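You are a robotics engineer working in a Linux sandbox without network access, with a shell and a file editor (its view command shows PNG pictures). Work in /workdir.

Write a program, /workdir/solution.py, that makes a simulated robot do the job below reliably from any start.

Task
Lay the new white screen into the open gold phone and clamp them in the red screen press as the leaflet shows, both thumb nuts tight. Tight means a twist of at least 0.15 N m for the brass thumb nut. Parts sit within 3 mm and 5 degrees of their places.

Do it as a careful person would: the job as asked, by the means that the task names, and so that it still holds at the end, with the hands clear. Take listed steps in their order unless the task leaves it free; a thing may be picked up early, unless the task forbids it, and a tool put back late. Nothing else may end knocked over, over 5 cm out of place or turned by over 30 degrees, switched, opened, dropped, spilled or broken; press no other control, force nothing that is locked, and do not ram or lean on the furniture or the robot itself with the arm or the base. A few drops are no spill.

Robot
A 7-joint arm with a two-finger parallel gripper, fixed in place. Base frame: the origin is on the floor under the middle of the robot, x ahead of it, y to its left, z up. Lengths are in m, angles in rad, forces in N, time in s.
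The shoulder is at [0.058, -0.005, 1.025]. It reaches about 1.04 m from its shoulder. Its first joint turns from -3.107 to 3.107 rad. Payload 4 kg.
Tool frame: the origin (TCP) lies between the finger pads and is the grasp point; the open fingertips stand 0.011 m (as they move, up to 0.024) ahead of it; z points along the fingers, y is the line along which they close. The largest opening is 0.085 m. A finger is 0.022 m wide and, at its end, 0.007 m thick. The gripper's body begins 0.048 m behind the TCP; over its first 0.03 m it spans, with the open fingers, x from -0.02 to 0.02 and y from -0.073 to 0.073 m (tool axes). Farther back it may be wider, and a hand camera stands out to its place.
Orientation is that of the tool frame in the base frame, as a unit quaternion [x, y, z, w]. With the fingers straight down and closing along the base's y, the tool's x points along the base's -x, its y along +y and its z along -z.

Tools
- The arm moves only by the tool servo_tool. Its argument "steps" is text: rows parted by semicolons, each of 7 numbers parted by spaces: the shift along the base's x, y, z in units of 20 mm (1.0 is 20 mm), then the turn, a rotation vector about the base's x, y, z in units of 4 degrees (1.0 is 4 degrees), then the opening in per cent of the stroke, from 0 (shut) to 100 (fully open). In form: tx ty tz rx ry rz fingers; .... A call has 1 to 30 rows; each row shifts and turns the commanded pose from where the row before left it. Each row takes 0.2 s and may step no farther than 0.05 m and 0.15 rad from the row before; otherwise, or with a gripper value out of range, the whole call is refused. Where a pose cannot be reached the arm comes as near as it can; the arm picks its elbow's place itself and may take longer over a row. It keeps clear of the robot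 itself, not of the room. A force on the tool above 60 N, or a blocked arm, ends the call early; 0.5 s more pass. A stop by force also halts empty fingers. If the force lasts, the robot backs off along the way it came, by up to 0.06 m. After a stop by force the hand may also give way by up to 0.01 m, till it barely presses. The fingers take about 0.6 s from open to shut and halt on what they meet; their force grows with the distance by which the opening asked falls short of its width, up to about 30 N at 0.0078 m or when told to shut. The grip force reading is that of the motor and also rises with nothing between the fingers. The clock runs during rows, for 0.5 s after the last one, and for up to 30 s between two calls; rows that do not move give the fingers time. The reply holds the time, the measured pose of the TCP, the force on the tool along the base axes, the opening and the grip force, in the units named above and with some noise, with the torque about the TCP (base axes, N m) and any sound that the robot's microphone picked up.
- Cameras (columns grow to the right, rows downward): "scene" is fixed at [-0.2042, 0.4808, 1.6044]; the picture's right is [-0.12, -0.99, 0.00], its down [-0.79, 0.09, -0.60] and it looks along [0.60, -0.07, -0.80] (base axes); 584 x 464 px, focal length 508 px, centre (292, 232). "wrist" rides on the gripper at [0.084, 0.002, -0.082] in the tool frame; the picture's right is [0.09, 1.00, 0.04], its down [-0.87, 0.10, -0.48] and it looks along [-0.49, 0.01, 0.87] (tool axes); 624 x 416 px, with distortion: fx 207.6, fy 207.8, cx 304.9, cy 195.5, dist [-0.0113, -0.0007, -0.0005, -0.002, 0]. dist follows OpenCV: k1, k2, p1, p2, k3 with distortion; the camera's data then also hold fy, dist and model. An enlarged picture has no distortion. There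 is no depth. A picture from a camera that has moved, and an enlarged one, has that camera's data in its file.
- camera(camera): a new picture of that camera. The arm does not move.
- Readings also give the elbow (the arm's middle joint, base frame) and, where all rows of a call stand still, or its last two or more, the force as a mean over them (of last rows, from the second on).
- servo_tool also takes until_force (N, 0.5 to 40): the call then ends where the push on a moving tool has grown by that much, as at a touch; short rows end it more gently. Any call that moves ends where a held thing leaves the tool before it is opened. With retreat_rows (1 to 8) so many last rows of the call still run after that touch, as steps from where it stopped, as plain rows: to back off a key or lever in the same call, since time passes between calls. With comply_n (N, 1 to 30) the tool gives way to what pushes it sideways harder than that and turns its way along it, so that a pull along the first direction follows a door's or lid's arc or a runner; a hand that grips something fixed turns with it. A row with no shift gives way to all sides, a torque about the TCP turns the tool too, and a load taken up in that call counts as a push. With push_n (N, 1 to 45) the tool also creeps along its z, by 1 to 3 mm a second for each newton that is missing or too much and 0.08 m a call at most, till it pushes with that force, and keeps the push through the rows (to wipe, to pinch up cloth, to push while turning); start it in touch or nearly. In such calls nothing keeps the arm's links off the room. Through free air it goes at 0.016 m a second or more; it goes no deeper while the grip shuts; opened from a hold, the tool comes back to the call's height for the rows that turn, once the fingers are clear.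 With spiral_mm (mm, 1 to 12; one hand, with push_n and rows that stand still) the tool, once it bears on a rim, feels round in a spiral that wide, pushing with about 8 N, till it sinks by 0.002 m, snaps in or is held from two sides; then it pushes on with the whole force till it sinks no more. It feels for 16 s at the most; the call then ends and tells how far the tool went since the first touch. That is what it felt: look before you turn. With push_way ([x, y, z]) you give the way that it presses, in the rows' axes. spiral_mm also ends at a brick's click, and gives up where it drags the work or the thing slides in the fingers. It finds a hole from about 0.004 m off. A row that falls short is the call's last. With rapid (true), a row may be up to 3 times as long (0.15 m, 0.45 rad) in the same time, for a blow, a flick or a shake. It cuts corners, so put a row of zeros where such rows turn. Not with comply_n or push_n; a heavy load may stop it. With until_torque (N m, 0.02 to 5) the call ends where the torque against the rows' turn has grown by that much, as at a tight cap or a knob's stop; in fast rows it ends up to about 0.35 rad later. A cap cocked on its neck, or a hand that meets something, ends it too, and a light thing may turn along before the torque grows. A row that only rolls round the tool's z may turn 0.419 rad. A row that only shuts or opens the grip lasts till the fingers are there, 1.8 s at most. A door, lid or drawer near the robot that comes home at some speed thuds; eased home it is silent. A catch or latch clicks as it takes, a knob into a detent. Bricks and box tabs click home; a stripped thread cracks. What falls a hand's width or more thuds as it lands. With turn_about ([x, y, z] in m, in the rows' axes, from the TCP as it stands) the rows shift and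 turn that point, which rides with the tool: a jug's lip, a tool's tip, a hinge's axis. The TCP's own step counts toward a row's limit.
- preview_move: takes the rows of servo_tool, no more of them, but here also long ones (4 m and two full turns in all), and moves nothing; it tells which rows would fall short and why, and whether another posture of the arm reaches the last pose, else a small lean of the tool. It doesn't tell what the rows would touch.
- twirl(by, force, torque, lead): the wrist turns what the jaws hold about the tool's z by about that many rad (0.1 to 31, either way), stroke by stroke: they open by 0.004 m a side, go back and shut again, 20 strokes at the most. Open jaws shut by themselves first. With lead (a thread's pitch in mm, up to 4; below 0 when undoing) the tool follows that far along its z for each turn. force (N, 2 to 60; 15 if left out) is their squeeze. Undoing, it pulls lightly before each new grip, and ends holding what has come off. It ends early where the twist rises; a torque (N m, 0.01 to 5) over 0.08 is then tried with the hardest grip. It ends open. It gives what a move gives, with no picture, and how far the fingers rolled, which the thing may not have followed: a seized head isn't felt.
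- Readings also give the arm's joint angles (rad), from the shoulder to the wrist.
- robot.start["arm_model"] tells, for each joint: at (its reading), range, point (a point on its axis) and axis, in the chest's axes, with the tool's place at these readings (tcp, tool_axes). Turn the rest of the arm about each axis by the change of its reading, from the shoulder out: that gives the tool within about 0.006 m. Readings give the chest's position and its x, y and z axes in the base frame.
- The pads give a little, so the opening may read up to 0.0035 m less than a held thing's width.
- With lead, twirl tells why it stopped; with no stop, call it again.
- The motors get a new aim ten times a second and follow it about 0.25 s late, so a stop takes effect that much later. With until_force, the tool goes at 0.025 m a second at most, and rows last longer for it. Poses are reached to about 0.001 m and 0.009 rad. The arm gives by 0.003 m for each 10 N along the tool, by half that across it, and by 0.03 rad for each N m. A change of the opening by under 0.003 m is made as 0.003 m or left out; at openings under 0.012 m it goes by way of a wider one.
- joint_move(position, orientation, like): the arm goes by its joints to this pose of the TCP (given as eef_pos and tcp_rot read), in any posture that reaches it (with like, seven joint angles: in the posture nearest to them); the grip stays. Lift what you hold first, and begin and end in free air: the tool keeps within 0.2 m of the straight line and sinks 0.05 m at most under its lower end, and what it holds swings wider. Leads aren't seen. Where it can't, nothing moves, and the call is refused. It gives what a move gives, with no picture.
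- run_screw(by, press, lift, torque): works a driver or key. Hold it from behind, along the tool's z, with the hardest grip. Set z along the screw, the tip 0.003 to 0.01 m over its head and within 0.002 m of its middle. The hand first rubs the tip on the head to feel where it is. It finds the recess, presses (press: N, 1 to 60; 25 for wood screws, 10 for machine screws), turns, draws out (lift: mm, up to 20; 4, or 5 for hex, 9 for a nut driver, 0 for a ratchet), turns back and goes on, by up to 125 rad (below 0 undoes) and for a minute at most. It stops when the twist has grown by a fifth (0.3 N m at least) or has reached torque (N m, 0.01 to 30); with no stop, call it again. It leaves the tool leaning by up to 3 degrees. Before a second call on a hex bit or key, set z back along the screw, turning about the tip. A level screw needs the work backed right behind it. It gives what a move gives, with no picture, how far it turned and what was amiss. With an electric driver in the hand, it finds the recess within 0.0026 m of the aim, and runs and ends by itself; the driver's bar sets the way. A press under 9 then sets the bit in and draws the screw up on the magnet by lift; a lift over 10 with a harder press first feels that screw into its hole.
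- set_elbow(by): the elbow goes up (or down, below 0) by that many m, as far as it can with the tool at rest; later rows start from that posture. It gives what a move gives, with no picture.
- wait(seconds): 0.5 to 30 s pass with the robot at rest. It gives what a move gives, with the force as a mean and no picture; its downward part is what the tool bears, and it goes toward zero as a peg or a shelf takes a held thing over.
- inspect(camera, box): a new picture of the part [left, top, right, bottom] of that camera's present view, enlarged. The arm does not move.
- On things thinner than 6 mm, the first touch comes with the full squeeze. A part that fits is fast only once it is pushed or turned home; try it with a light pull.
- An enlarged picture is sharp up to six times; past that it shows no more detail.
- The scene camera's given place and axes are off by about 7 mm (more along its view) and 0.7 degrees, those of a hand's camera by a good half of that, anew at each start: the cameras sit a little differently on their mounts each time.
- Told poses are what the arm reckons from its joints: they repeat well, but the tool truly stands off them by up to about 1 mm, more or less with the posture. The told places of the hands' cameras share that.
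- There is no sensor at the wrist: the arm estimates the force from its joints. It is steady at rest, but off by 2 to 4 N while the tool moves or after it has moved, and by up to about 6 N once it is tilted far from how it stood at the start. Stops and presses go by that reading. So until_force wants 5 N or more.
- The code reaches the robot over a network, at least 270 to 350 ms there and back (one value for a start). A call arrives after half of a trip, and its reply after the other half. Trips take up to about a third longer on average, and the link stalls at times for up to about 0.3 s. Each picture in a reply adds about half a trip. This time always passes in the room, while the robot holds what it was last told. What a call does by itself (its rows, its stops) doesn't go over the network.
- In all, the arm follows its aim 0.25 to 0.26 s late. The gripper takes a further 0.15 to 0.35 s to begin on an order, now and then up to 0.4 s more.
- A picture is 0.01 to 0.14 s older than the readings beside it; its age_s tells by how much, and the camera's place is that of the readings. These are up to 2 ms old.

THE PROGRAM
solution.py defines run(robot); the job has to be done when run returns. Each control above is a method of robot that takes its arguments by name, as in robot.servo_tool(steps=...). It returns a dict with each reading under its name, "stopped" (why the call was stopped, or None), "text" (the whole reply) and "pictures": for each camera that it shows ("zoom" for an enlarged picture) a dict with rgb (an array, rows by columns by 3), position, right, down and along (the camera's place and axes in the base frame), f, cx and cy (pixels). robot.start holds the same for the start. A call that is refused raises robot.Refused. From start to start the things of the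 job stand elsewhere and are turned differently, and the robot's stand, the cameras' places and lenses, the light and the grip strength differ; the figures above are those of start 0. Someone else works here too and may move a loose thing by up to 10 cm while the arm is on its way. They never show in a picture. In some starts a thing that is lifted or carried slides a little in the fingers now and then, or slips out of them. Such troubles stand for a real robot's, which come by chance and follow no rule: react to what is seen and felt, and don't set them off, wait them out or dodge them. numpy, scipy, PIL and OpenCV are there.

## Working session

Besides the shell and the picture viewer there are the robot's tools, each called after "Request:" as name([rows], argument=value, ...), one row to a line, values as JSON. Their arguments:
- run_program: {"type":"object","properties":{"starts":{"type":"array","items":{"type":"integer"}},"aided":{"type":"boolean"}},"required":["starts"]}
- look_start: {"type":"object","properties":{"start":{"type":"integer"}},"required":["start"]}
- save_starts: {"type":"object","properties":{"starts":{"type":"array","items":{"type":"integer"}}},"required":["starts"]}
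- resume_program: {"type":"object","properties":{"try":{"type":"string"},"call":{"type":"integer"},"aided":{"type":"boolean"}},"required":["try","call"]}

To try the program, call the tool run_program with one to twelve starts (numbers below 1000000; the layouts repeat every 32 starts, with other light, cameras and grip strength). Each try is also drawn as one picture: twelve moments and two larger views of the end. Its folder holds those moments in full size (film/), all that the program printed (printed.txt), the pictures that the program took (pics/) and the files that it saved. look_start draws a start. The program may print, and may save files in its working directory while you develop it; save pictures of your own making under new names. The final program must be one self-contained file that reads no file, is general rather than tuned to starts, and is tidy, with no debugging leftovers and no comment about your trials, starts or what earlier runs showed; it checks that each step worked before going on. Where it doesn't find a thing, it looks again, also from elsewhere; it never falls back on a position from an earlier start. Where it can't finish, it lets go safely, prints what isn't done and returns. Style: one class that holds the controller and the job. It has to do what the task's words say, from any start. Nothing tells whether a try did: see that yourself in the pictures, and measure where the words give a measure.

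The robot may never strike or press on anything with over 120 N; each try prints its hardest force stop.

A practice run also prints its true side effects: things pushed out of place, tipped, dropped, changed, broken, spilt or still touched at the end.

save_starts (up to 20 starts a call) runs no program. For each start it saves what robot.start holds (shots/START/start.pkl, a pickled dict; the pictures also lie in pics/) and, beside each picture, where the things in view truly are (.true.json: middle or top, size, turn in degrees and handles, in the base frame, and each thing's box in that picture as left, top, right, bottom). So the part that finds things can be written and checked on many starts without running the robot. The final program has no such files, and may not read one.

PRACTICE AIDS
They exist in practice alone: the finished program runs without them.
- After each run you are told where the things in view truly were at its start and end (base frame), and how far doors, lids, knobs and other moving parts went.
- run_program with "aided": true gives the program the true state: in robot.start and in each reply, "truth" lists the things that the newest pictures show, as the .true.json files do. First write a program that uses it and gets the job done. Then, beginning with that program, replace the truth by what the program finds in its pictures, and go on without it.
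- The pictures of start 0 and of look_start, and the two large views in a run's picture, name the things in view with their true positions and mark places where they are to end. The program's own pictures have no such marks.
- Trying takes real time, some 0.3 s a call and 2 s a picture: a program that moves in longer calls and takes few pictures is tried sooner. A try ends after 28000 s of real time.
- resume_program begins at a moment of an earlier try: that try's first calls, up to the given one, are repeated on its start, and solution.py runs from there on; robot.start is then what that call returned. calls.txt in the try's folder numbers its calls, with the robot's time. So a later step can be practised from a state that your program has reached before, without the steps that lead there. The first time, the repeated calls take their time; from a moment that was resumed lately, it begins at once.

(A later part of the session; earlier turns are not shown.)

```bash
cd /workdir; ls; ls dev; cat dev/build.sh; wc -l dev/p*.py; cat dev/p4_job.py | sed -n 1,330p
```

```text
dev
pics
runs
shots
solution.py
start0
v
ba.py
base.py
bias.py
brief.sh
build.sh
cal.pkl
ed.py
fails.sh
fin.py
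jt.py
lg.sh
mont.py
nuts.sh
off.py
p1_geo.py
p2_parts.py
p3_old.py
p3_vision.py
p4_job.py
p4_old.py
p9_debug.py
pads.py
press.pkl
reg.py
rel.py
show.py
sl.py
t1.py
t10.py
t2.py
t3.py
t4.py
t5.py
t6.py
t7.py
t8.py
t9.py
tr.py
tt.py
util.py
x0.py
x1.py
x2.py
x3.py
#!/bin/bash
cd /workdir; cat dev/p1_geo.py dev/p2_parts.py dev/p3_vision.py dev/p4_job.py > solution.py
[ "$1" = final ] || cat dev/p9_debug.py $@ >> solution.py
python3 -c "import solution"; rm -rf __pycache__
    95 dev/p1_geo.py
   179 dev/p2_parts.py
   203 dev/p3_old.py
   230 dev/p3_vision.py
   939 dev/p4_job.py
   654 dev/p4_old.py
    72 dev/p9_debug.py
    15 dev/pads.py
  2387 total
# ----------------------------------------------------------------------------------------- the job

# The parts in the leaflet's order, each with the x and z of its place on the press in mm.
PLAN = [('mould', 0, 10.8), ('phone', 0, 14.1), ('screen', 0, 15.3), ('pad', 0, 23.8), ('plate', 0, 30.1),
        ('bar', 0, 38.5), ('washer', -STUD_X, 43.8), ('washer', STUD_X, 43.8),
        ('nut', -STUD_X, 66.8), ('nut', STUD_X, 66.8)]
NUT_SEAT = 58.6  # mm, the z of a nut that is down on its washer
PITCH = 1.25  # mm
TWIST, LEAST_TWIST = 0.3, 0.2  # N m
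SQUEEZE = dict(mould=0.003, screen=0.006, pad=0.0125)
WORKING_HEIGHT, FREE_HEIGHT = 0.78, 1.12
BOTTLE_HEIGHT, BOTTLE_RADIUS = 0.175, 0.034
# Boxes that the hand keeps out of, given like parts in the frame of the bench under the press.
BENCH = pose(), (3, 3, 0.1)
MAT = pose(0, -0.0275, 0.005), (0.77, 0.158, 0.1)
LEAFLET = pose(-0.035, 0.131, 0.132, lean=(63 * DEG, 0, 0)), (0.44, 0.31, 0.1)
CLUTTER = pose(0, 0.42, 0.19), (3, 0.4, 0.2)
PLAY = 0.007  # by how much the open fingers are wider than the part
TOUCH, LIGHT_GRIP, FIRM_GRIP = 6.0, 15.0, 40.0  # N
TRIES = 12


class Job:
    """Drives the robot through the job. A step that fails raises RuntimeError with the reason."""

    def __init__(self, robot):
        self.robot = robot
        self.reading = robot.start
        self.aim, self.opening = self.tool, WIDEST
        self.lens = robot.start['pictures']['wrist']
        self.mount = inverse(self.tool) @ camera_pose(self.lens)
        self.correction = np.eye(4)
        model = robot.start['arm_model']
        joints = np.array([*model['point'][1::2], model['tcp']])
        self.shoulder = joints[0] + robot.start['chest position']
        self.upper_arm, self.forearm, self.hand_length = np.linalg.norm(np.diff(joints, axis=0), axis=1)
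        self.press = self.bench = self.level = None
        self.bottles, self.blocks, self.scale = [], [], 0.95
        self.loose, self.laid, self.held = [], [], None
        self.homes, self.expected, self.tried, self.unreached = {}, {}, [], []
        self.not_there = {kind: [] for kind in SHAPES}
        self.calibrated = self.press_moved = self.stack_in_doubt = self.tight = False

    # -------------------------------------------------------------------------------------- moving

    @property
    def tool(self):
        return pose(*self.reading['eef_pos'], lean=Rotation.from_quat(self.reading['tcp_rot']).as_rotvec())

    def follow(self, poses, **options):
        """Runs through the poses, a row for each. Tells whether nothing stopped the arm."""
        for first in range(0, len(poses), 30):
            rows = []
            for goal in poses[first:first + 30]:
                shift, turn = (goal - self.aim)[:3, 3], as_step(goal @ inverse(self.aim))[3:]
                row = *shift / 0.02, *turn / (4 * DEG), 100 * min(1, self.opening / WIDEST)
                rows.append(' '.join(f'{number:.4f}' for number in row))
                self.aim = goal
            self.note(self.robot.servo_tool(steps='; '.join(rows), **options))
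            if self.reading['stopped']:
                return False
            if not close_to(self.tool, goal, 0.012, 5 * DEG):
                self.unreached.append(poses[-1])
                raise RuntimeError('the arm does not reach there')
        return True

    def note(self, reading):
        """Takes in a reply. The tool scatters round the commanded pose, so that is reckoned as a running mean."""
        self.reading = reading
        astray = reading['stopped'] or not close_to(self.tool, self.aim, 2 * MM, 0.02)
        self.aim = self.tool if astray else self.aim @ from_step(0.3 * as_step(inverse(self.aim) @ self.tool))
        if self.held and reading['grip_force'] < 1.2:
            kind, self.held = self.held.part.kind, None
            if apart(self.expected[kind], self.tool) > 0.03:
                self.forget(kind)
            raise RuntimeError('it slipped from the fingers')

    def bearing(self, tool, roll=0.0):
        """A tool pose as place, yaw and lean. The yaw is counted so that the wrist's roll is near roll."""
        lean = lean_of(-tool[:3, 2])
        yaw = yaw_of(pose(lean=-lean) @ tool)
        near = self.azimuth(tool) + roll
        return np.r_[tool[:3, 3], near + wrapped(yaw - near), lean]

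    def azimuth(self, frame):
        return np.arctan2(*(frame[:3, 3] - self.shoulder)[1::-1])

    def way(self, stops, pace):
        """Poses from here through the stops. Wide turns take the wrist through the middle of its range."""
        marks = [self.bearing(self.aim, self.reading['joint angles'][6])]
        for stop in stops:
            change = self.bearing(stop) - marks[-1]
            if abs(wrapped(change[3])) < 25 * DEG:
                change[3] = wrapped(change[3])
            count = max(np.linalg.norm(change[:3]) / pace, (abs(change[3]) + np.linalg.norm(change[4:])) / 0.14)
            marks.extend(marks[-1] + np.linspace(0, change, int(count) + 2)[1:])
        return [pose(*mark[:4], mark[4:]) @ FINGERS_DOWN for mark in marks[1:]]

    def move(self, *stops, pace=0.015):
        """Goes through free air and lets the arm settle."""
        if not self.follow(self.way(stops, pace) + [stops[-1]] * 4):
            raise RuntimeError(f"the arm was stopped: {self.reading['stopped']}")

    def feel(self, goal):
        """Goes slowly toward the pose. Tells whether the hand met something that stopped it twice in one place."""
        line, stop = (goal - self.aim)[:3, 3], None
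        for force in TOUCH + np.array([0, 0, 2, 4]):
            if self.follow(self.way([goal], 2 * MM), until_force=float(force)):
                return False
            self.aim = pose(*line * ((self.tool - goal)[:3, 3] @ line) / (line @ line)) @ goal
            if stop is not None and close_to(self.tool, stop, 1.2 * MM):
                break
            stop = self.tool
        return True

    def rise(self, height):
        self.move(self.within_reach(pose(z=height) @ self.aim), pace=0.01)

    def straighten_arm(self):
        """Brings the arm back to its plain posture, with the elbow up, which leaves the wrist its whole range."""
        joints, azimuth = self.reading['joint angles'], self.azimuth(self.tool)
        if not self.held and (np.cos(joints[0] - azimuth) < 0 or joints[5] < 0):
            self.rise(FREE_HEIGHT - self.aim[2, 3])
            goal = pose(*self.shoulder[:2], yaw=azimuth) @ pose(0.4, 0, FREE_HEIGHT) @ FINGERS_DOWN
            plain = [float(azimuth), 0.3, 0, 1.3, 0, 1.5, 0]
            self.note(self.robot.joint_move(position=goal[:3, 3].tolist(), like=plain,
                                            orientation=Rotation.from_matrix(goal[:3, :3]).as_quat().tolist()))
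        arm = self.arm_for(self.tool)
        across = np.eye(3) - np.outer(arm, arm) / (arm @ arm)
        elbow = across @ (self.reading['elbow'] - self.shoulder)
        highest = np.linalg.norm(elbow) * np.linalg.norm(across @ UP)
        if highest - elbow[2] > max(0.01, 0.15 * highest):
            self.note(self.robot.set_elbow(by=float(0.97 * highest - elbow[2])))

    def arm_for(self, tool):
        """The vector from the shoulder to the wrist for this pose."""
        return tool[:3, 3] - self.hand_length * tool[:3, 2] - self.shoulder

    def wrist_bend(self, tool):
        """The angle between the hand and the forearm for this pose, with the elbow up."""
        arm = self.arm_for(tool)
        span = np.linalg.norm(arm)
        dip = np.arccos(min(1, (span ** 2 + self.forearm ** 2 - self.upper_arm ** 2) / (2 * span * self.forearm)))
        forearm = pose(yaw=np.arctan2(arm[1], arm[0])) @ pose(lean=(0, dip - np.arcsin(arm[2] / span), 0))
        return np.arccos(np.clip(forearm[:3, 0] @ tool[:3, 2], -1, 1))

    def overreach(self, tool):
        """By how much the arm is too short for this pose, as a vector."""
        arm = self.arm_for(tool)
        return arm * max(0.0, 1 - (self.upper_arm + self.forearm - 0.014) / np.linalg.norm(arm))

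    def within_reach(self, tool):
        return pose(*-self.overreach(tool)) @ tool

    def studs(self):
        """The poses of the studs' tips."""
        return [self.on_press(side * STUD_X, STUD_TOP) for side in (-1, 1)]

    def on_press(self, x, z):
        return self.press @ pose(x * self.scale * MM, 0, z * self.scale * MM)

    def on_stud(self, item):
        middle = item.pose[2, 3] - item.part.size[2] / 2
        return any(gap_to(item.pose, item.part.size, (*stud[:2, 3], min(middle, stud[2, 3]))) < 0
                   for stud in self.studs())

    def in_hand(self):
        return SimpleNamespace(part=self.held.part, pose=self.tool @ self.held.pose)

    def obstacles(self):
        """All that the hand must not hit, as boxes with a margin."""
        boxes = [(self.bench @ frame, size) for frame, size in (BENCH, MAT, LEAFLET, CLUTTER)] + self.blocks
        boxes += [(self.press, scaled('press', self.scale).size)]
        boxes += [(stud, (0.01, 0.01, 0.06)) for stud in self.studs()]
        boxes += [(item.pose, item.part.size) for item in self.loose + self.laid]
        bottles = [(top @ pose(z=-0.03), (0, 0, BOTTLE_HEIGHT), BOTTLE_RADIUS + 0.01) for top in self.bottles]
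        return [(frame, size, 0) for frame, size in boxes] + bottles

    def gaps(self, tools, opening):
        """How near the hand and what it holds come to each obstacle (rows) in each of these poses (columns)."""
        points = [filled(body, 4) for body in fingers(opening) + wrist(self.mount[:3, 3])]
        if self.held:
            points.append(carried(self.held.pose, filled(bounds(self.held.part.size), 11)[::11]))
        points = np.vstack(points)
        swept = np.stack([carried(tool, points) for tool in tools])
        return np.array([gap_to(frame, size, swept).min(axis=1) - margin for frame, size, margin in self.obstacles()])

    def strain(self, tool):
        """A cost for poses that stretch the arm, wind up the wrist, lean the hand or have proved out of reach."""
        bearing = self.bearing(tool)
        roll, lean = abs(bearing[3] - self.azimuth(tool)), np.linalg.norm(bearing[4:])
        short = np.linalg.norm(self.overreach(pose(z=0.03) @ tool))
        short += 0.01 * sum(close_to(tool, old, 0.1, 30 * DEG) for old in self.unreached)
        excess = roll - 140 * DEG, lean - 40 * DEG, abs(self.wrist_bend(tool) - 67 * DEG) - 41 * DEG
        return short / (2 * MM) + 0.2 * roll + 2 * lean + np.maximum(excess, 0) @ (40, 20, 30)

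    def times_tried(self, tool):
        """How often the fingers have been put there for the present part."""
        return sum(apart(tool, old) < 0.012 and abs(tool[:3, 1] @ old[:3, 1]) > 0.8 for old in self.tried)

    def hindrance(self, tools, opening):
        """A cost for each pose: its strain, its lack of room, and that it has been tried in vain."""
        lack = np.maximum(0, 3 * MM - self.gaps(tools, opening)).sum(axis=0) / MM
        return lack + [self.strain(tool) + 10 * self.times_tried(tool) for tool in tools]

    def stand_off(self, tool, least):
        """The pose that lies behind this one by so much, or by more if the hand is not clear there."""
        tools = [tool @ pose(z=-back) for back in least + np.arange(0, 0.06, 0.01)]
        return tools[np.minimum(self.gaps(tools, self.opening).min(axis=0), 3 * MM).argmax()]

    def route(self, stops):
        """Poses through the stops, each lifted until it is clear of everything. A part is carried low."""
        poses = [self.aim, *self.way(stops, 0.01 if self.held else 0.015)]
        if self.held:
            poses = [pose(z=min(self.aim[2, 3], stops[-1][2, 3]) - each[2, 3]) @ each for each in poses]
        indices = tight = np.arange(len(poses))
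        lifts = np.zeros(len(poses))

        def lifted(chosen):
            return [self.within_reach(pose(z=lifts[index]) @ poses[index]) for index in chosen]

        while len(tight) and lifts.max() < 0.25:
            gaps = self.gaps(lifted(tight), self.opening)
            # Parts that someone has moved may lie anywhere on the bench, which is the first obstacle.
            lack = np.maximum(0.009 - gaps.min(axis=0), 0.029 - gaps[0])
            tight, lack = tight[lack > 0], lack[lack > 0]
            lifts[tight] += np.maximum(lack, 4 * MM)
        lifts = (lifts - 0.015 * np.maximum(abs(indices - indices[:, None]) - 1, 0)).max(axis=1)
        return [*lifted([*indices[:-1:2], -1]), stops[-1]]

    def travel(self, goal):
        """Goes to the pose, straight or by a lane in front of the studs, whichever is shorter and lower."""
        def cost(route):
            places = np.array([stop[:3, 3] for stop in (self.aim, *route)])
            legs = np.linalg.norm(np.diff(places, axis=0) * (1, 1, 4), axis=1)
            return legs @ (1 + 30 * bool(self.held) * ((places[1:, 2] + places[:-1, 2]) / 2 - places[:, 2].min()))

        def in_lane(tool, lane, x=None):
            local = inverse(self.press) @ tool
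            local[:2, 3] = local[0, 3] if x is None else x, lane
            return self.press @ local

        self.straighten_arm()
        side, ways = np.sign((inverse(self.press) @ self.aim)[0, 3]), [[goal]]
        for lane in (-0.03, -0.055, -0.075):
            firsts = [in_lane(self.aim, lane)]
            if self.held and not self.held.part.round:
                firsts += [in_lane(goal, lane, side * x) for x in (0.14, 0.19)]
            ways += [[first, in_lane(goal, lane), goal] for first in firsts]
        self.move(*min(map(self.route, ways if apart(self.aim, goal) > 0.04 else ways[:1]), key=cost), pace=0.03)

    # -------------------------------------------------------------------------------------- seeing

    def look(self, points, level):
        """An enlarged picture of these points. What hides things at the given level is masked."""
        camera = SimpleNamespace(pose=self.tool @ self.mount @ self.correction, f=self.lens['f'],
                                 centre=np.array([self.lens['cx'], self.lens['cy']]))
        pixels, size = project(camera, points), np.array(self.lens['rgb'].shape[1::-1])
        low = np.clip(pixels.min(axis=0), 0, size - 40)
        box = [int(side) for side in (*low, *np.clip(pixels.max(axis=0), low + 40, size))]
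        view = view_of(self.robot.inspect(camera='wrist', box=box)['pictures']['zoom'], self.correction)
        for body in fingers(self.reading['width'], 1 * MM):
            hide(view, carried(self.tool, body))
        for item in self.laid + ([self.in_hand()] if self.held else []):
            if item.pose[2, 3] > level + 5 * MM:
                hide(view, carried(item.pose, bounds(item.part.size, 1 * MM)))
        return view

    def look_at(self, part, frame, margin):
        view = self.look(carried(frame, bounds(part.size + (2 * margin, 2 * margin, 0))), frame[2, 3])
        for stud in self.studs():
            if stud[2, 3] > frame[2, 3]:
                hide(view, carried(stud, bounds(np.array([0.009, 0.009, (stud - frame)[2, 3]]))))
        return view

    def over_press(self, x, y, height, turn):
        return self.within_reach(self.press @ pose(x, y, height, turn * DEG) @ FINGERS_DOWN)

    def find_press(self):
        """The rough pose of the press, seen by the scene camera or else from the hand."""
        turns = [pose(yaw=yaw * DEG) for yaw in range(0, 180, 4)]
        for azimuth in (None, 0.0, 0.8, -0.8):
            if azimuth is not None:
                self.move(pose(yaw=azimuth) @ pose(0.42, 0, self.shoulder[2] + 0.1, 2.0) @ FINGERS_DOWN, pace=0.03)
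            for camera in ('scene', 'wrist'):
                view = view_of(self.robot.camera(camera=camera)['pictures'][camera], np.eye(4))
                found = [(score, frame) for part in (scaled('press', scale) for scale in (0.88, 0.95, 1.02))
                         for score, frame in search(view, part, pose(0.45, 0, WORKING_HEIGHT), (0.45, 0.75), turns,
                                                    4 * MM, 30) if score > 0.6 and looks_like(view, part, frame)]
                if found:
                    frame = max(found, key=lambda each: each[0])[1]
                    return frame @ pose(yaw=np.pi * (frame[:2, 1] @ frame[:2, 3] < 0))
        raise RuntimeError('the press is nowhere to be seen')

    def match_press(self, doubt):
        """The press's edges in a new picture, where it may lie that far from its believed place."""
        part = scaled('press', self.scale)
        tips = [carried(stud, bounds(np.full(3, 0.015))) for stud in self.studs()]
        base = carried(self.press, bounds(part.size + (2 * doubt, 2 * doubt, 0)))
        view = self.look(np.vstack([base, *tips]), self.press[2, 3])
        turns = [pose(yaw=yaw) for yaw in np.arange(-4 * doubt, 4 * doubt, 0.02)]
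        rough = [frame for z in np.arange(-doubt, doubt, 0.004)
                 for _, frame in search(view, part, self.press @ pose(z=z), (doubt, doubt), turns, 1.3 * MM, 1)]
        near = [fit([view], part.outline, frame, [0.01] * 6)[0] for frame in [self.press, *rough]]
        frame, share = max((fit([view], part.edges, frame, [0.01] * 6, 1.3 * MM) for frame in near),
                           key=lambda result: result[1])
        if share < 0.5:
            raise RuntimeError('it is not where it seemed to be')
        match = match_edges(view, part.edges, frame, 0.8 * MM)
        match.points, match.told = match.points / self.scale, view.pose @ inverse(self.correction)
        return match

    def adjust(self, matches):
        """Finds the hand camera's true place, the press's pose and the kit's scale from the matched edges."""
        guess = np.r_[as_step(self.correction), self.scale, self.press[:3, 3], yaw_of(self.press)]
        usual, give = np.r_[[0] * 6, 0.95], np.r_[[0.005] * 6, 0.05]

        def errors(numbers):
            correction, press = from_step(numbers[:6]), pose(*numbers[7:])
            press[:3, :3] *= numbers[6]
            for match in matches:
                match.view.pose = match.told @ correction
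                match.error = misfit(match, press) * match.weight
            edges = np.concatenate([match.error for match in matches])
            felt = 0 if self.level is None else (numbers[9] - self.level) / 1e-5
            return np.r_[edges / (1 + (edges / 0.5) ** 2) ** 0.25, (numbers[:7] - usual) / give, felt]

        numbers = least_squares(errors, guess, x_scale=0.01, max_nfev=60).x
        self.correction, self.scale = from_step(numbers[:6]), numbers[6]
        self.set_press(pose(*numbers[7:]))
```

```bash
cd /workdir; sed -n 331,660p dev/p4_job.py
```

```text
    def set_press(self, frame):
        """Notes where the press stands, with all that lies on it. Its first place also marks out the bench."""
        for item in self.laid:
            item.pose = frame @ inverse(self.press) @ item.pose
        self.press = frame
        if not self.calibrated:
            self.bench = frame @ pose(z=-0.014 * self.scale - 0.005)

    def touch_press(self):
        """The height of the press's base, felt with the fingertips."""
        self.opening = 0.05
        self.move(self.over_press(0, 0, fingertip(self.opening) + 0.025, 0))
        for depth in (0.05, 0.01):
            if not self.feel(pose(z=-depth) @ self.aim):
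                raise RuntimeError('the press could not be felt')
            level = self.tool[2, 3] - fingertip(self.reading['width'])
            self.rise(0.004)
        self.opening = WIDEST
        return level

    def measure_press(self):
        """Looks at the press from all sides and touches it, which also calibrates the hand camera."""
        self.set_press(self.find_press())
        matches = []
        for x, y, height, turn in ((0, -0.04, 0.2, 90), (0.03, -0.03, 0.11, 180), (0, -0.04, 0.11, 90),
                                   (-0.03, -0.03, 0.11, 0), (0, 0, 0.05, 0), (0, 0, 0.05, 180)):
            if height < 0.1 and self.level is None:
                self.level = self.touch_press()
                self.adjust(matches)
            self.opening = WIDEST
            self.travel(self.over_press(x, y, height, turn))
            matches.append(self.match_press((0.05, 0.025, 0.012)[min(len(matches), 2)]))
            self.adjust(matches)
        if min(np.mean(abs(match.error) < 3 * match.slack) for match in matches) < 0.75:
            raise RuntimeError('the pictures of it do not agree')
        self.find_bottle()
        self.calibrated = True

    def sight_press(self, aside, height, doubt):
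        """Looks for the press from above, where the stack hides least of it. Tells whether it was found."""
        part, self.opening = scaled('press', self.scale), WIDEST
        x, y, _ = (inverse(self.bench) @ self.press)[:3, 3]
        self.travel(self.camera_over(x + aside, y, height))
        view = self.look(carried(self.press, bounds(part.size + (2 * doubt, 2 * doubt, 0))), np.inf)
        turns = [pose(yaw=yaw) for yaw in np.arange(-8 * doubt, 8 * doubt, 0.02)]
        rough = search(view, part, self.press, (doubt, doubt), turns, 1.6 * MM, 20)
        fits = [fit([view], part.outline, frame, FLAT) for _, frame in rough if looks_like(view, part, frame)]
        frame, share = max(fits, key=lambda result: result[1], default=(None, 0))
        if share > 0.6:
            self.set_press(frame)
        return share > 0.6

    def find_press_again(self):
        if not any(self.sight_press(x, 0.34, 0.12) and self.sight_press(0, 0.2, 0.012) for x in (0, 0.08, -0.08)):
            raise RuntimeError('it is nowhere to be seen')
        self.press_moved = False

    def check_press(self, place):
        """Makes sure that the press still stands under the place, and follows it if it has crept."""
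        part = scaled('press', self.scale)
        view = self.look_at(part, self.press, 0.008)
        ends_and_rails = [part.outline[part.outline[:, axis] != 0] for axis in (3, 4)]
        for reach in (1 * MM, 5 * MM):
            frame, _ = fit([view], part.outline, self.press, FLAT, reach)
            share = min(fit([view], sides, frame, [MM] * 6, MM)[1] for sides in ends_and_rails)
            if share > 0.25:
                if apart(frame @ inverse(self.press) @ place, place) > 1.5 * MM:
                    self.set_press(frame)
                return
        if share < 0.1:
            self.press_moved = True
            raise RuntimeError('the press has been moved')

    def camera_over(self, x, y, height, lean=0.0):
        """The tool pose that holds the hand camera over this point of the bench, looking down."""
        camera = self.bench @ pose(x, y, height, lean=(lean, 0, 0)) @ FINGERS_DOWN
        return self.within_reach(camera @ inverse(self.mount))

    def find_bottle(self):
        """Looks for a bottle beside the leaflet, where it may stand in the hand's way."""
        self.travel(self.camera_over(0.33, 0, 0.42, 20 * DEG))
        part, middle = scaled('cap', 1.0), self.bench @ pose(0.35, 0.16, BOTTLE_HEIGHT)
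        found = spot(self.look_at(part, middle, 0.15), part, middle, (0.15, 0.15), attitudes(part), 6)
        self.bottles = [pose(*each.pose[:2, 3], middle[2, 3]) for each in found[:1]]

    def lookouts(self, effort):
        """Tool poses, each with the middle and the reach of a patch of the bench. The last effort looks aslant."""
        side = np.copysign(1, (inverse(self.bench) @ self.tool)[0, 3])
        if effort == 0:
            places = side * np.linspace(0.28, -0.28, 3)
            return [(self.camera_over(x, -0.06, 0.32), (x, -0.015), (0.2, 0.15)) for x in places]
        if effort == 1:
            places = side * np.linspace(0.36, -0.36, 4)
            return [(self.camera_over(x, -0.06, 0.32), (x, 0.02), (0.17, 0.2)) for x in places]
        return [(self.over_press(x, -0.17, 0.09, turn), (x, -0.04), (0.13, 0.13))
                for turn, way in ((0, side), (180, -side)) for x in way * np.linspace(0.32, -0.32, 5)]

    def credit(self, item):
        """How far a sighting is to be trusted, given the places where such a part was sought in vain."""
        return item.share - 0.15 * sum(apart(item.pose, place) < 0.02 for place in self.not_there[item.part.kind])

    def survey(self, lost, effort):
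        """Looks along the bench and notes where the wanted parts lie. With effort the lost kind is sought askew."""
        wanted = [kind for kind, *_ in PLAN[len(self.laid):]]
        found, blocks, self.opening = list(self.loose) if effort else [], [], WIDEST
        for tool, place, reach in self.lookouts(effort):
            with suppress(RuntimeError):
                self.travel(tool)
            middle = self.bench @ pose(*place)
            view = self.look(carried(middle, bounds(2 * np.r_[reach, 0], 0.04 if effort else 0.02)), np.inf)
            hide(view, carried(self.bench @ LEAFLET[0], bounds(np.array(LEAFLET[1]))))
            blocks += blocks_in(view, self.bench @ pose(z=0.012))
            for kind, foot in product([lost], (0.008, 0.03, 0.05, 0.07)) if effort else product(set(wanted), [0.008]):
                for part in guises(kind, self.scale):
                    plane = middle @ pose(z=foot + part.size[2])
                    found += spot(view, part, plane, reach, attitudes(part, effort > 0), 6 if effort else 20)
        self.loose, self.blocks = [], self.blocks if effort else blocks
        for item in sorted(found, key=self.credit, reverse=True):
            missing = wanted.count(item.part.kind) - sum(other.part.kind == item.part.kind for other in self.loose)
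            if missing and self.plausible(item):
                self.loose.append(item)
                self.homes.setdefault(len(self.laid) + wanted.index(item.part.kind), upright(item.pose))

    def plausible(self, item):
        """Whether a sighting is clear, lies in the work area and is not a part that is known already."""
        known = any(other.part.kind == item.part.kind and apart(other.pose, item.pose) < 0.7 * item.part.size[1]
                    for other in self.loose + self.laid)
        _, back, height = (inverse(self.bench) @ item.pose)[:3, 3]
        highest = 0.11 if apart(item.pose, self.press) < 0.12 else 0.06
        return item.share > 0.7 and not known and -0.003 < height < highest and (item.part.round or back < 0.11)

    def forget(self, kind):
        self.expected.pop(kind, None)
        self.loose = [item for item in self.loose if item.part.kind != kind]

    def last_known(self, kind):
        """Where a part of this kind should be or was seen last. If that is not clear, the bench is searched."""
        if kind in self.expected:
            return SimpleNamespace(part=scaled(kind, self.scale), pose=self.expected[kind])
        for effort, least in enumerate((0, 0.85, 0.8)):
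            if not any(item.part.kind == kind and self.credit(item) > least for item in self.loose):
                self.survey(kind, effort)
        for index, item in enumerate(self.loose):
            if item.part.kind == kind:
                return self.loose.pop(index)
        raise RuntimeError('it is nowhere to be seen')

    def measure(self, item, earlier=()):
        """Looks for a part near its last place. Earlier views help to tell which way it leans."""
        parts, middle, reach = guises(item.part.kind, self.scale), pose(*item.pose[:3, 3]), (0.025, 0.025)
        view, found = self.look_at(item.part, item.pose, 0.022), []
        for part in parts:
            found += [sighting([view], part, item.pose), *spot(view, part, middle, reach, attitudes(part), 2)]
        if max(each.share for each in found) < 0.88:
            for part, height in product(parts, (-0.016, -0.008, 0, 0.008, 0.016)):
                found += spot(view, part, middle @ pose(z=height), reach, attitudes(part, True), 1)
        found = [each for each in found if self.plausible(each)]
        return max(found, default=None, key=lambda each: each.share - 0.05 * tilt_of(each.pose) + sum(
            fit([old], each.part.edges, each.pose, [0.002] * 6, 1.2 * MM)[1] for old in earlier)), view

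    def measure_held(self):
        """Finds how the part lies in the fingers now. Tells whether it could be made out."""
        part, guess = self.held.part, self.tool @ self.held.pose

        def merit(each):
            off_centre = abs((inverse(self.tool) @ each.pose @ pose(z=-part.size[2] / 2))[1, 3])
            return each.share - np.dot((4, 0.3), deviation(part, each.pose, guess)) - 150 * max(0, off_centre - MM)

        view = self.look_at(part, guess, 0.012)
        best = sighting([view], part, guess, 2 * MM)
        if merit(best) < 0.85:
            closing = guess[:3, :3].T @ self.tool[:3, 1]
            swings = [[pose(lean=closing * swing * DEG)] for swing in range(-32, 33, 8)]
            best = max([best, *spot(view, part, guess, (0.025, 0.025), swings, 1)], key=merit)
        if best.share > 0.6:
            nearest = min(alike(part, best.pose), key=lambda twin: np.linalg.norm(twin - guess))
            self.held.pose = inverse(self.tool) @ nearest
        return best.share > 0.6

    # ------------------------------------------------------------------------------------ handling

    def set_fingers(self, opening):
        self.opening = opening
        self.follow([self.aim] * 2)

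    def close_on(self, part):
        """Shuts the fingers on a part: gently on a hard one, and in one firm go on the foam."""
        if part.kind != 'pad':
            self.set_fingers(part.size[1] + 1 * MM)
        self.set_fingers(part.size[1] - SQUEEZE.get(part.kind, 0.009))
        if self.reading['grip_force'] < 2 or self.reading['width'] > part.size[1] + 3 * MM:
            raise RuntimeError('the fingers missed it')

    def plan_grasp(self, item):
        """The tool pose that takes the part by its sides, above its underside and with its top in view."""
        part, costs, tools = item.part, [], []
        for yaw in np.arange(0, 360, 15 if part.kind == 'washer' else 30 if part.round else 180) * DEG:
            for swing in np.arange(-44, 45, 4) * DEG:
                aside = np.clip(swing / (10 * DEG), -1, 1) * 0.006
                depth = part.depth - (0.011 - abs(aside)) * abs(np.sin(swing))
                for shift in (0,) if part.round else (0, -0.009, 0.009):
                    costs.append(3 * abs(swing) + 0.5 * bool(swing) + 50 * abs(shift) + 30 * max(0, swing - 24 * DEG))
                    tools.append(item.pose @ pose(shift, 0, -depth, yaw) @ pose(lean=(0, swing, 0))
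                                 @ pose(-aside, 0, fingertip(part.size[1])) @ FINGERS_DOWN)
        return tools[np.argmin(costs + self.hindrance(tools, part.size[1] + PLAY))]

    def approach(self, kind, searches=2):
        """Measures a part from close above, and from the sides if it is unclear. If it is gone, it is sought anew."""
        item, views, misses = self.last_known(kind), [], len(self.not_there[kind])
        unclear = misses > 0
        for count in range(6):
            self.opening = item.part.size[1] + 0.024
            aside = circle(0.035)[3 * (misses + count) % 10] if unclear else pose()
            with suppress(RuntimeError):
                self.travel(self.stand_off(aside @ self.plan_grasp(item), 0.022 if views else 0.06))
            seen, view = self.measure(item, views[-2:])
            if not seen:
                break
            distance, angle = deviation(item.part, seen.pose, item.pose)
            item, self.expected[kind], unclear = seen, seen.pose, seen.share < 0.85
            if count >= (3 if unclear else 1) and distance < 4 * MM and angle < 8 * DEG:
                return item
            views.append(view)
        self.not_there[kind].append(item.pose)
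        self.forget(kind)
        if not searches:
            raise RuntimeError('it could not be measured')
        return self.approach(kind, searches - 1)

    def can_take(self, item):
        """Whether the part lies so that the fingers may get round its middle."""
        part, grasp = item.part, self.plan_grasp(item)
        leaning = part.kind != 'nut' and abs(grasp[2, 1]) > np.sin(22 * DEG)
        cramped = self.gaps([grasp], part.size[1] + PLAY).min() < (-3.5 if self.tried else -6) * MM
        return self.on_stud(item) or not (leaning or cramped or self.times_tried(grasp if part.round else item.pose))

    def easiest_grasp(self, part, frame):
        """The rough grasp with the most room for a part in this pose, after its cost."""
        tools = rough_grasps(part, frame)
        costs = np.mean([self.hindrance(tools, part.size[1] + play) for play in (PLAY, 2 * PLAY)], axis=0)
        costs += [60 * apart(tool, frame) for tool in tools]
        return costs.min(), tools[costs.argmin()]

    def work_free(self, item):
        """Puts a part that is hard to take back where it was found, if any grip will do for that, or shoves it."""
        self.doubt_stack()
        _, grasp = self.easiest_grasp(item.part, item.pose)
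        if item.part.round or self.times_tried(grasp) or self.gaps([grasp], item.part.size[1] + PLAY).min() < -2 * MM:
            self.shove(item)
        else:
            self.pick(item, grasp)
            self.let_go()

    def prospect(self, item, shift):
        """A cost for where a part would lie flat after this shift: hard to take, blocked, or off the mat."""
        part = item.part
        foot = carried(item.pose, bounds(part.size))[:, 2].min()
        frame = pose(*item.pose[:2, 3] + shift[:2], foot + part.size[2], yaw_of(item.pose))
        cramped, _ = self.easiest_grasp(part, frame)
        body = carried(frame, filled(bounds(part.size), 6))
        blocked = np.any([gap_to(box, size, body) < margin for box, size, margin in self.obstacles()], axis=0).mean()
        beyond = abs(carried(inverse(self.bench @ MAT[0]), frame[:3, 3])) - np.array(MAT[1]) / 2 + 0.02
        return cramped + 40 * blocked + 300 * max(0, *beyond[:2])

    def shove(self, item):
        """Pushes a part by its side, or else drags it by its top, to where it is easier to take."""
        part, options, self.opening = item.part, [], 0.0

        def best_tool(at):
            tools = [at @ pose(z=fingertip(0), yaw=yaw * DEG) @ FINGERS_DOWN for yaw in range(0, 360, 90)]
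            return min(zip(self.hindrance(tools, 0), tools), key=lambda option: option[0])

        top_cost, top = best_tool(upright(item.pose))
        for side in range(0, 360, 45 if part.round else 90):
            rim = item.pose @ pose(yaw=side * DEG) @ pose(part.size[int(side % 180 > 0)] / 2)
            beside = upright(rim) @ pose(0.016, 0, -3 * MM)
            cost, tool = best_tool(beside)
            to_rim = -0.007 * beside[:3, 0]
            for distance in (0.025,) if part.round else (0.015, 0.03):
                shift = -distance * beside[:3, 0]
                prospect = self.prospect(item, shift) + 50 * distance
                options.append((prospect + 2 * cost, self.push, tool, [to_rim, to_rim + shift]))
                options.append((prospect + 2 * top_cost + 4 + 20 * tilt_of(item.pose), self.stroke, top, [shift]))
        _, action, tool, shifts = min(options, key=lambda option: option[0])
        self.tried.append(tool)
        self.hover(item, tool)
        action(tool, [pose(*shift) for shift in shifts])
        self.expected[part.kind] = pose(*0.6 * shifts[-1]) @ item.pose

    def push(self, tool, moves):
        """Lowers the fingertips beside a part and makes these moves, as far as nothing holds them back."""
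        if self.feel(pose(z=-0.006) @ tool):
            self.rise(0.7 * MM)
        self.follow(self.way([move @ self.aim for move in moves], 3 * MM), until_force=2 * TOUCH)
        self.move(pose(*-0.3 * moves[0][:2, 3], 0.004) @ self.aim)
        self.rise(0.03)

    def stroke(self, tool, moves):
        """Sets the fingertips on a part and makes these moves under light pressure."""
        if not self.feel(pose(z=-0.008) @ tool):
            raise RuntimeError('the fingertips do not meet it')
        self.follow(self.way([move @ self.aim for move in moves], 3 * MM), push_n=8)
        self.rise(0.03)

    def hover(self, item, tool):
        """Goes to just behind the pose, keeping clear of the part that is to be handled there."""
        goal = self.stand_off(tool, 0.022)
        self.loose.append(item)
        try:
            if not close_to(self.aim, goal, 0.008, 10 * DEG):
                self.travel(goal)
        finally:
            self.loose.pop()

    def pick(self, item, grasp):
        """Grips the part and lifts it a little."""
        part = item.part
        self.tried.append(grasp)
        self.hover(item, grasp)
        self.opening = part.size[1] + PLAY
        self.move(self.stand_off(grasp, part.depth + 0.004))
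        self.feel(grasp)
        if not close_to(self.tool, grasp, 2.5 * MM + max(0, part.depth - part.size[2]) / 2):
            raise RuntimeError('the fingers do not get round it')
        self.close_on(part)
        if part.kind == 'pad':
            part = scaled('pad', self.scale, self.reading['width'] / part.size[1])
        home = self.homes.setdefault(len(self.laid), item.pose)
        self.held, self.tried = SimpleNamespace(part=part, pose=inverse(self.tool) @ item.pose, home=home), []
```

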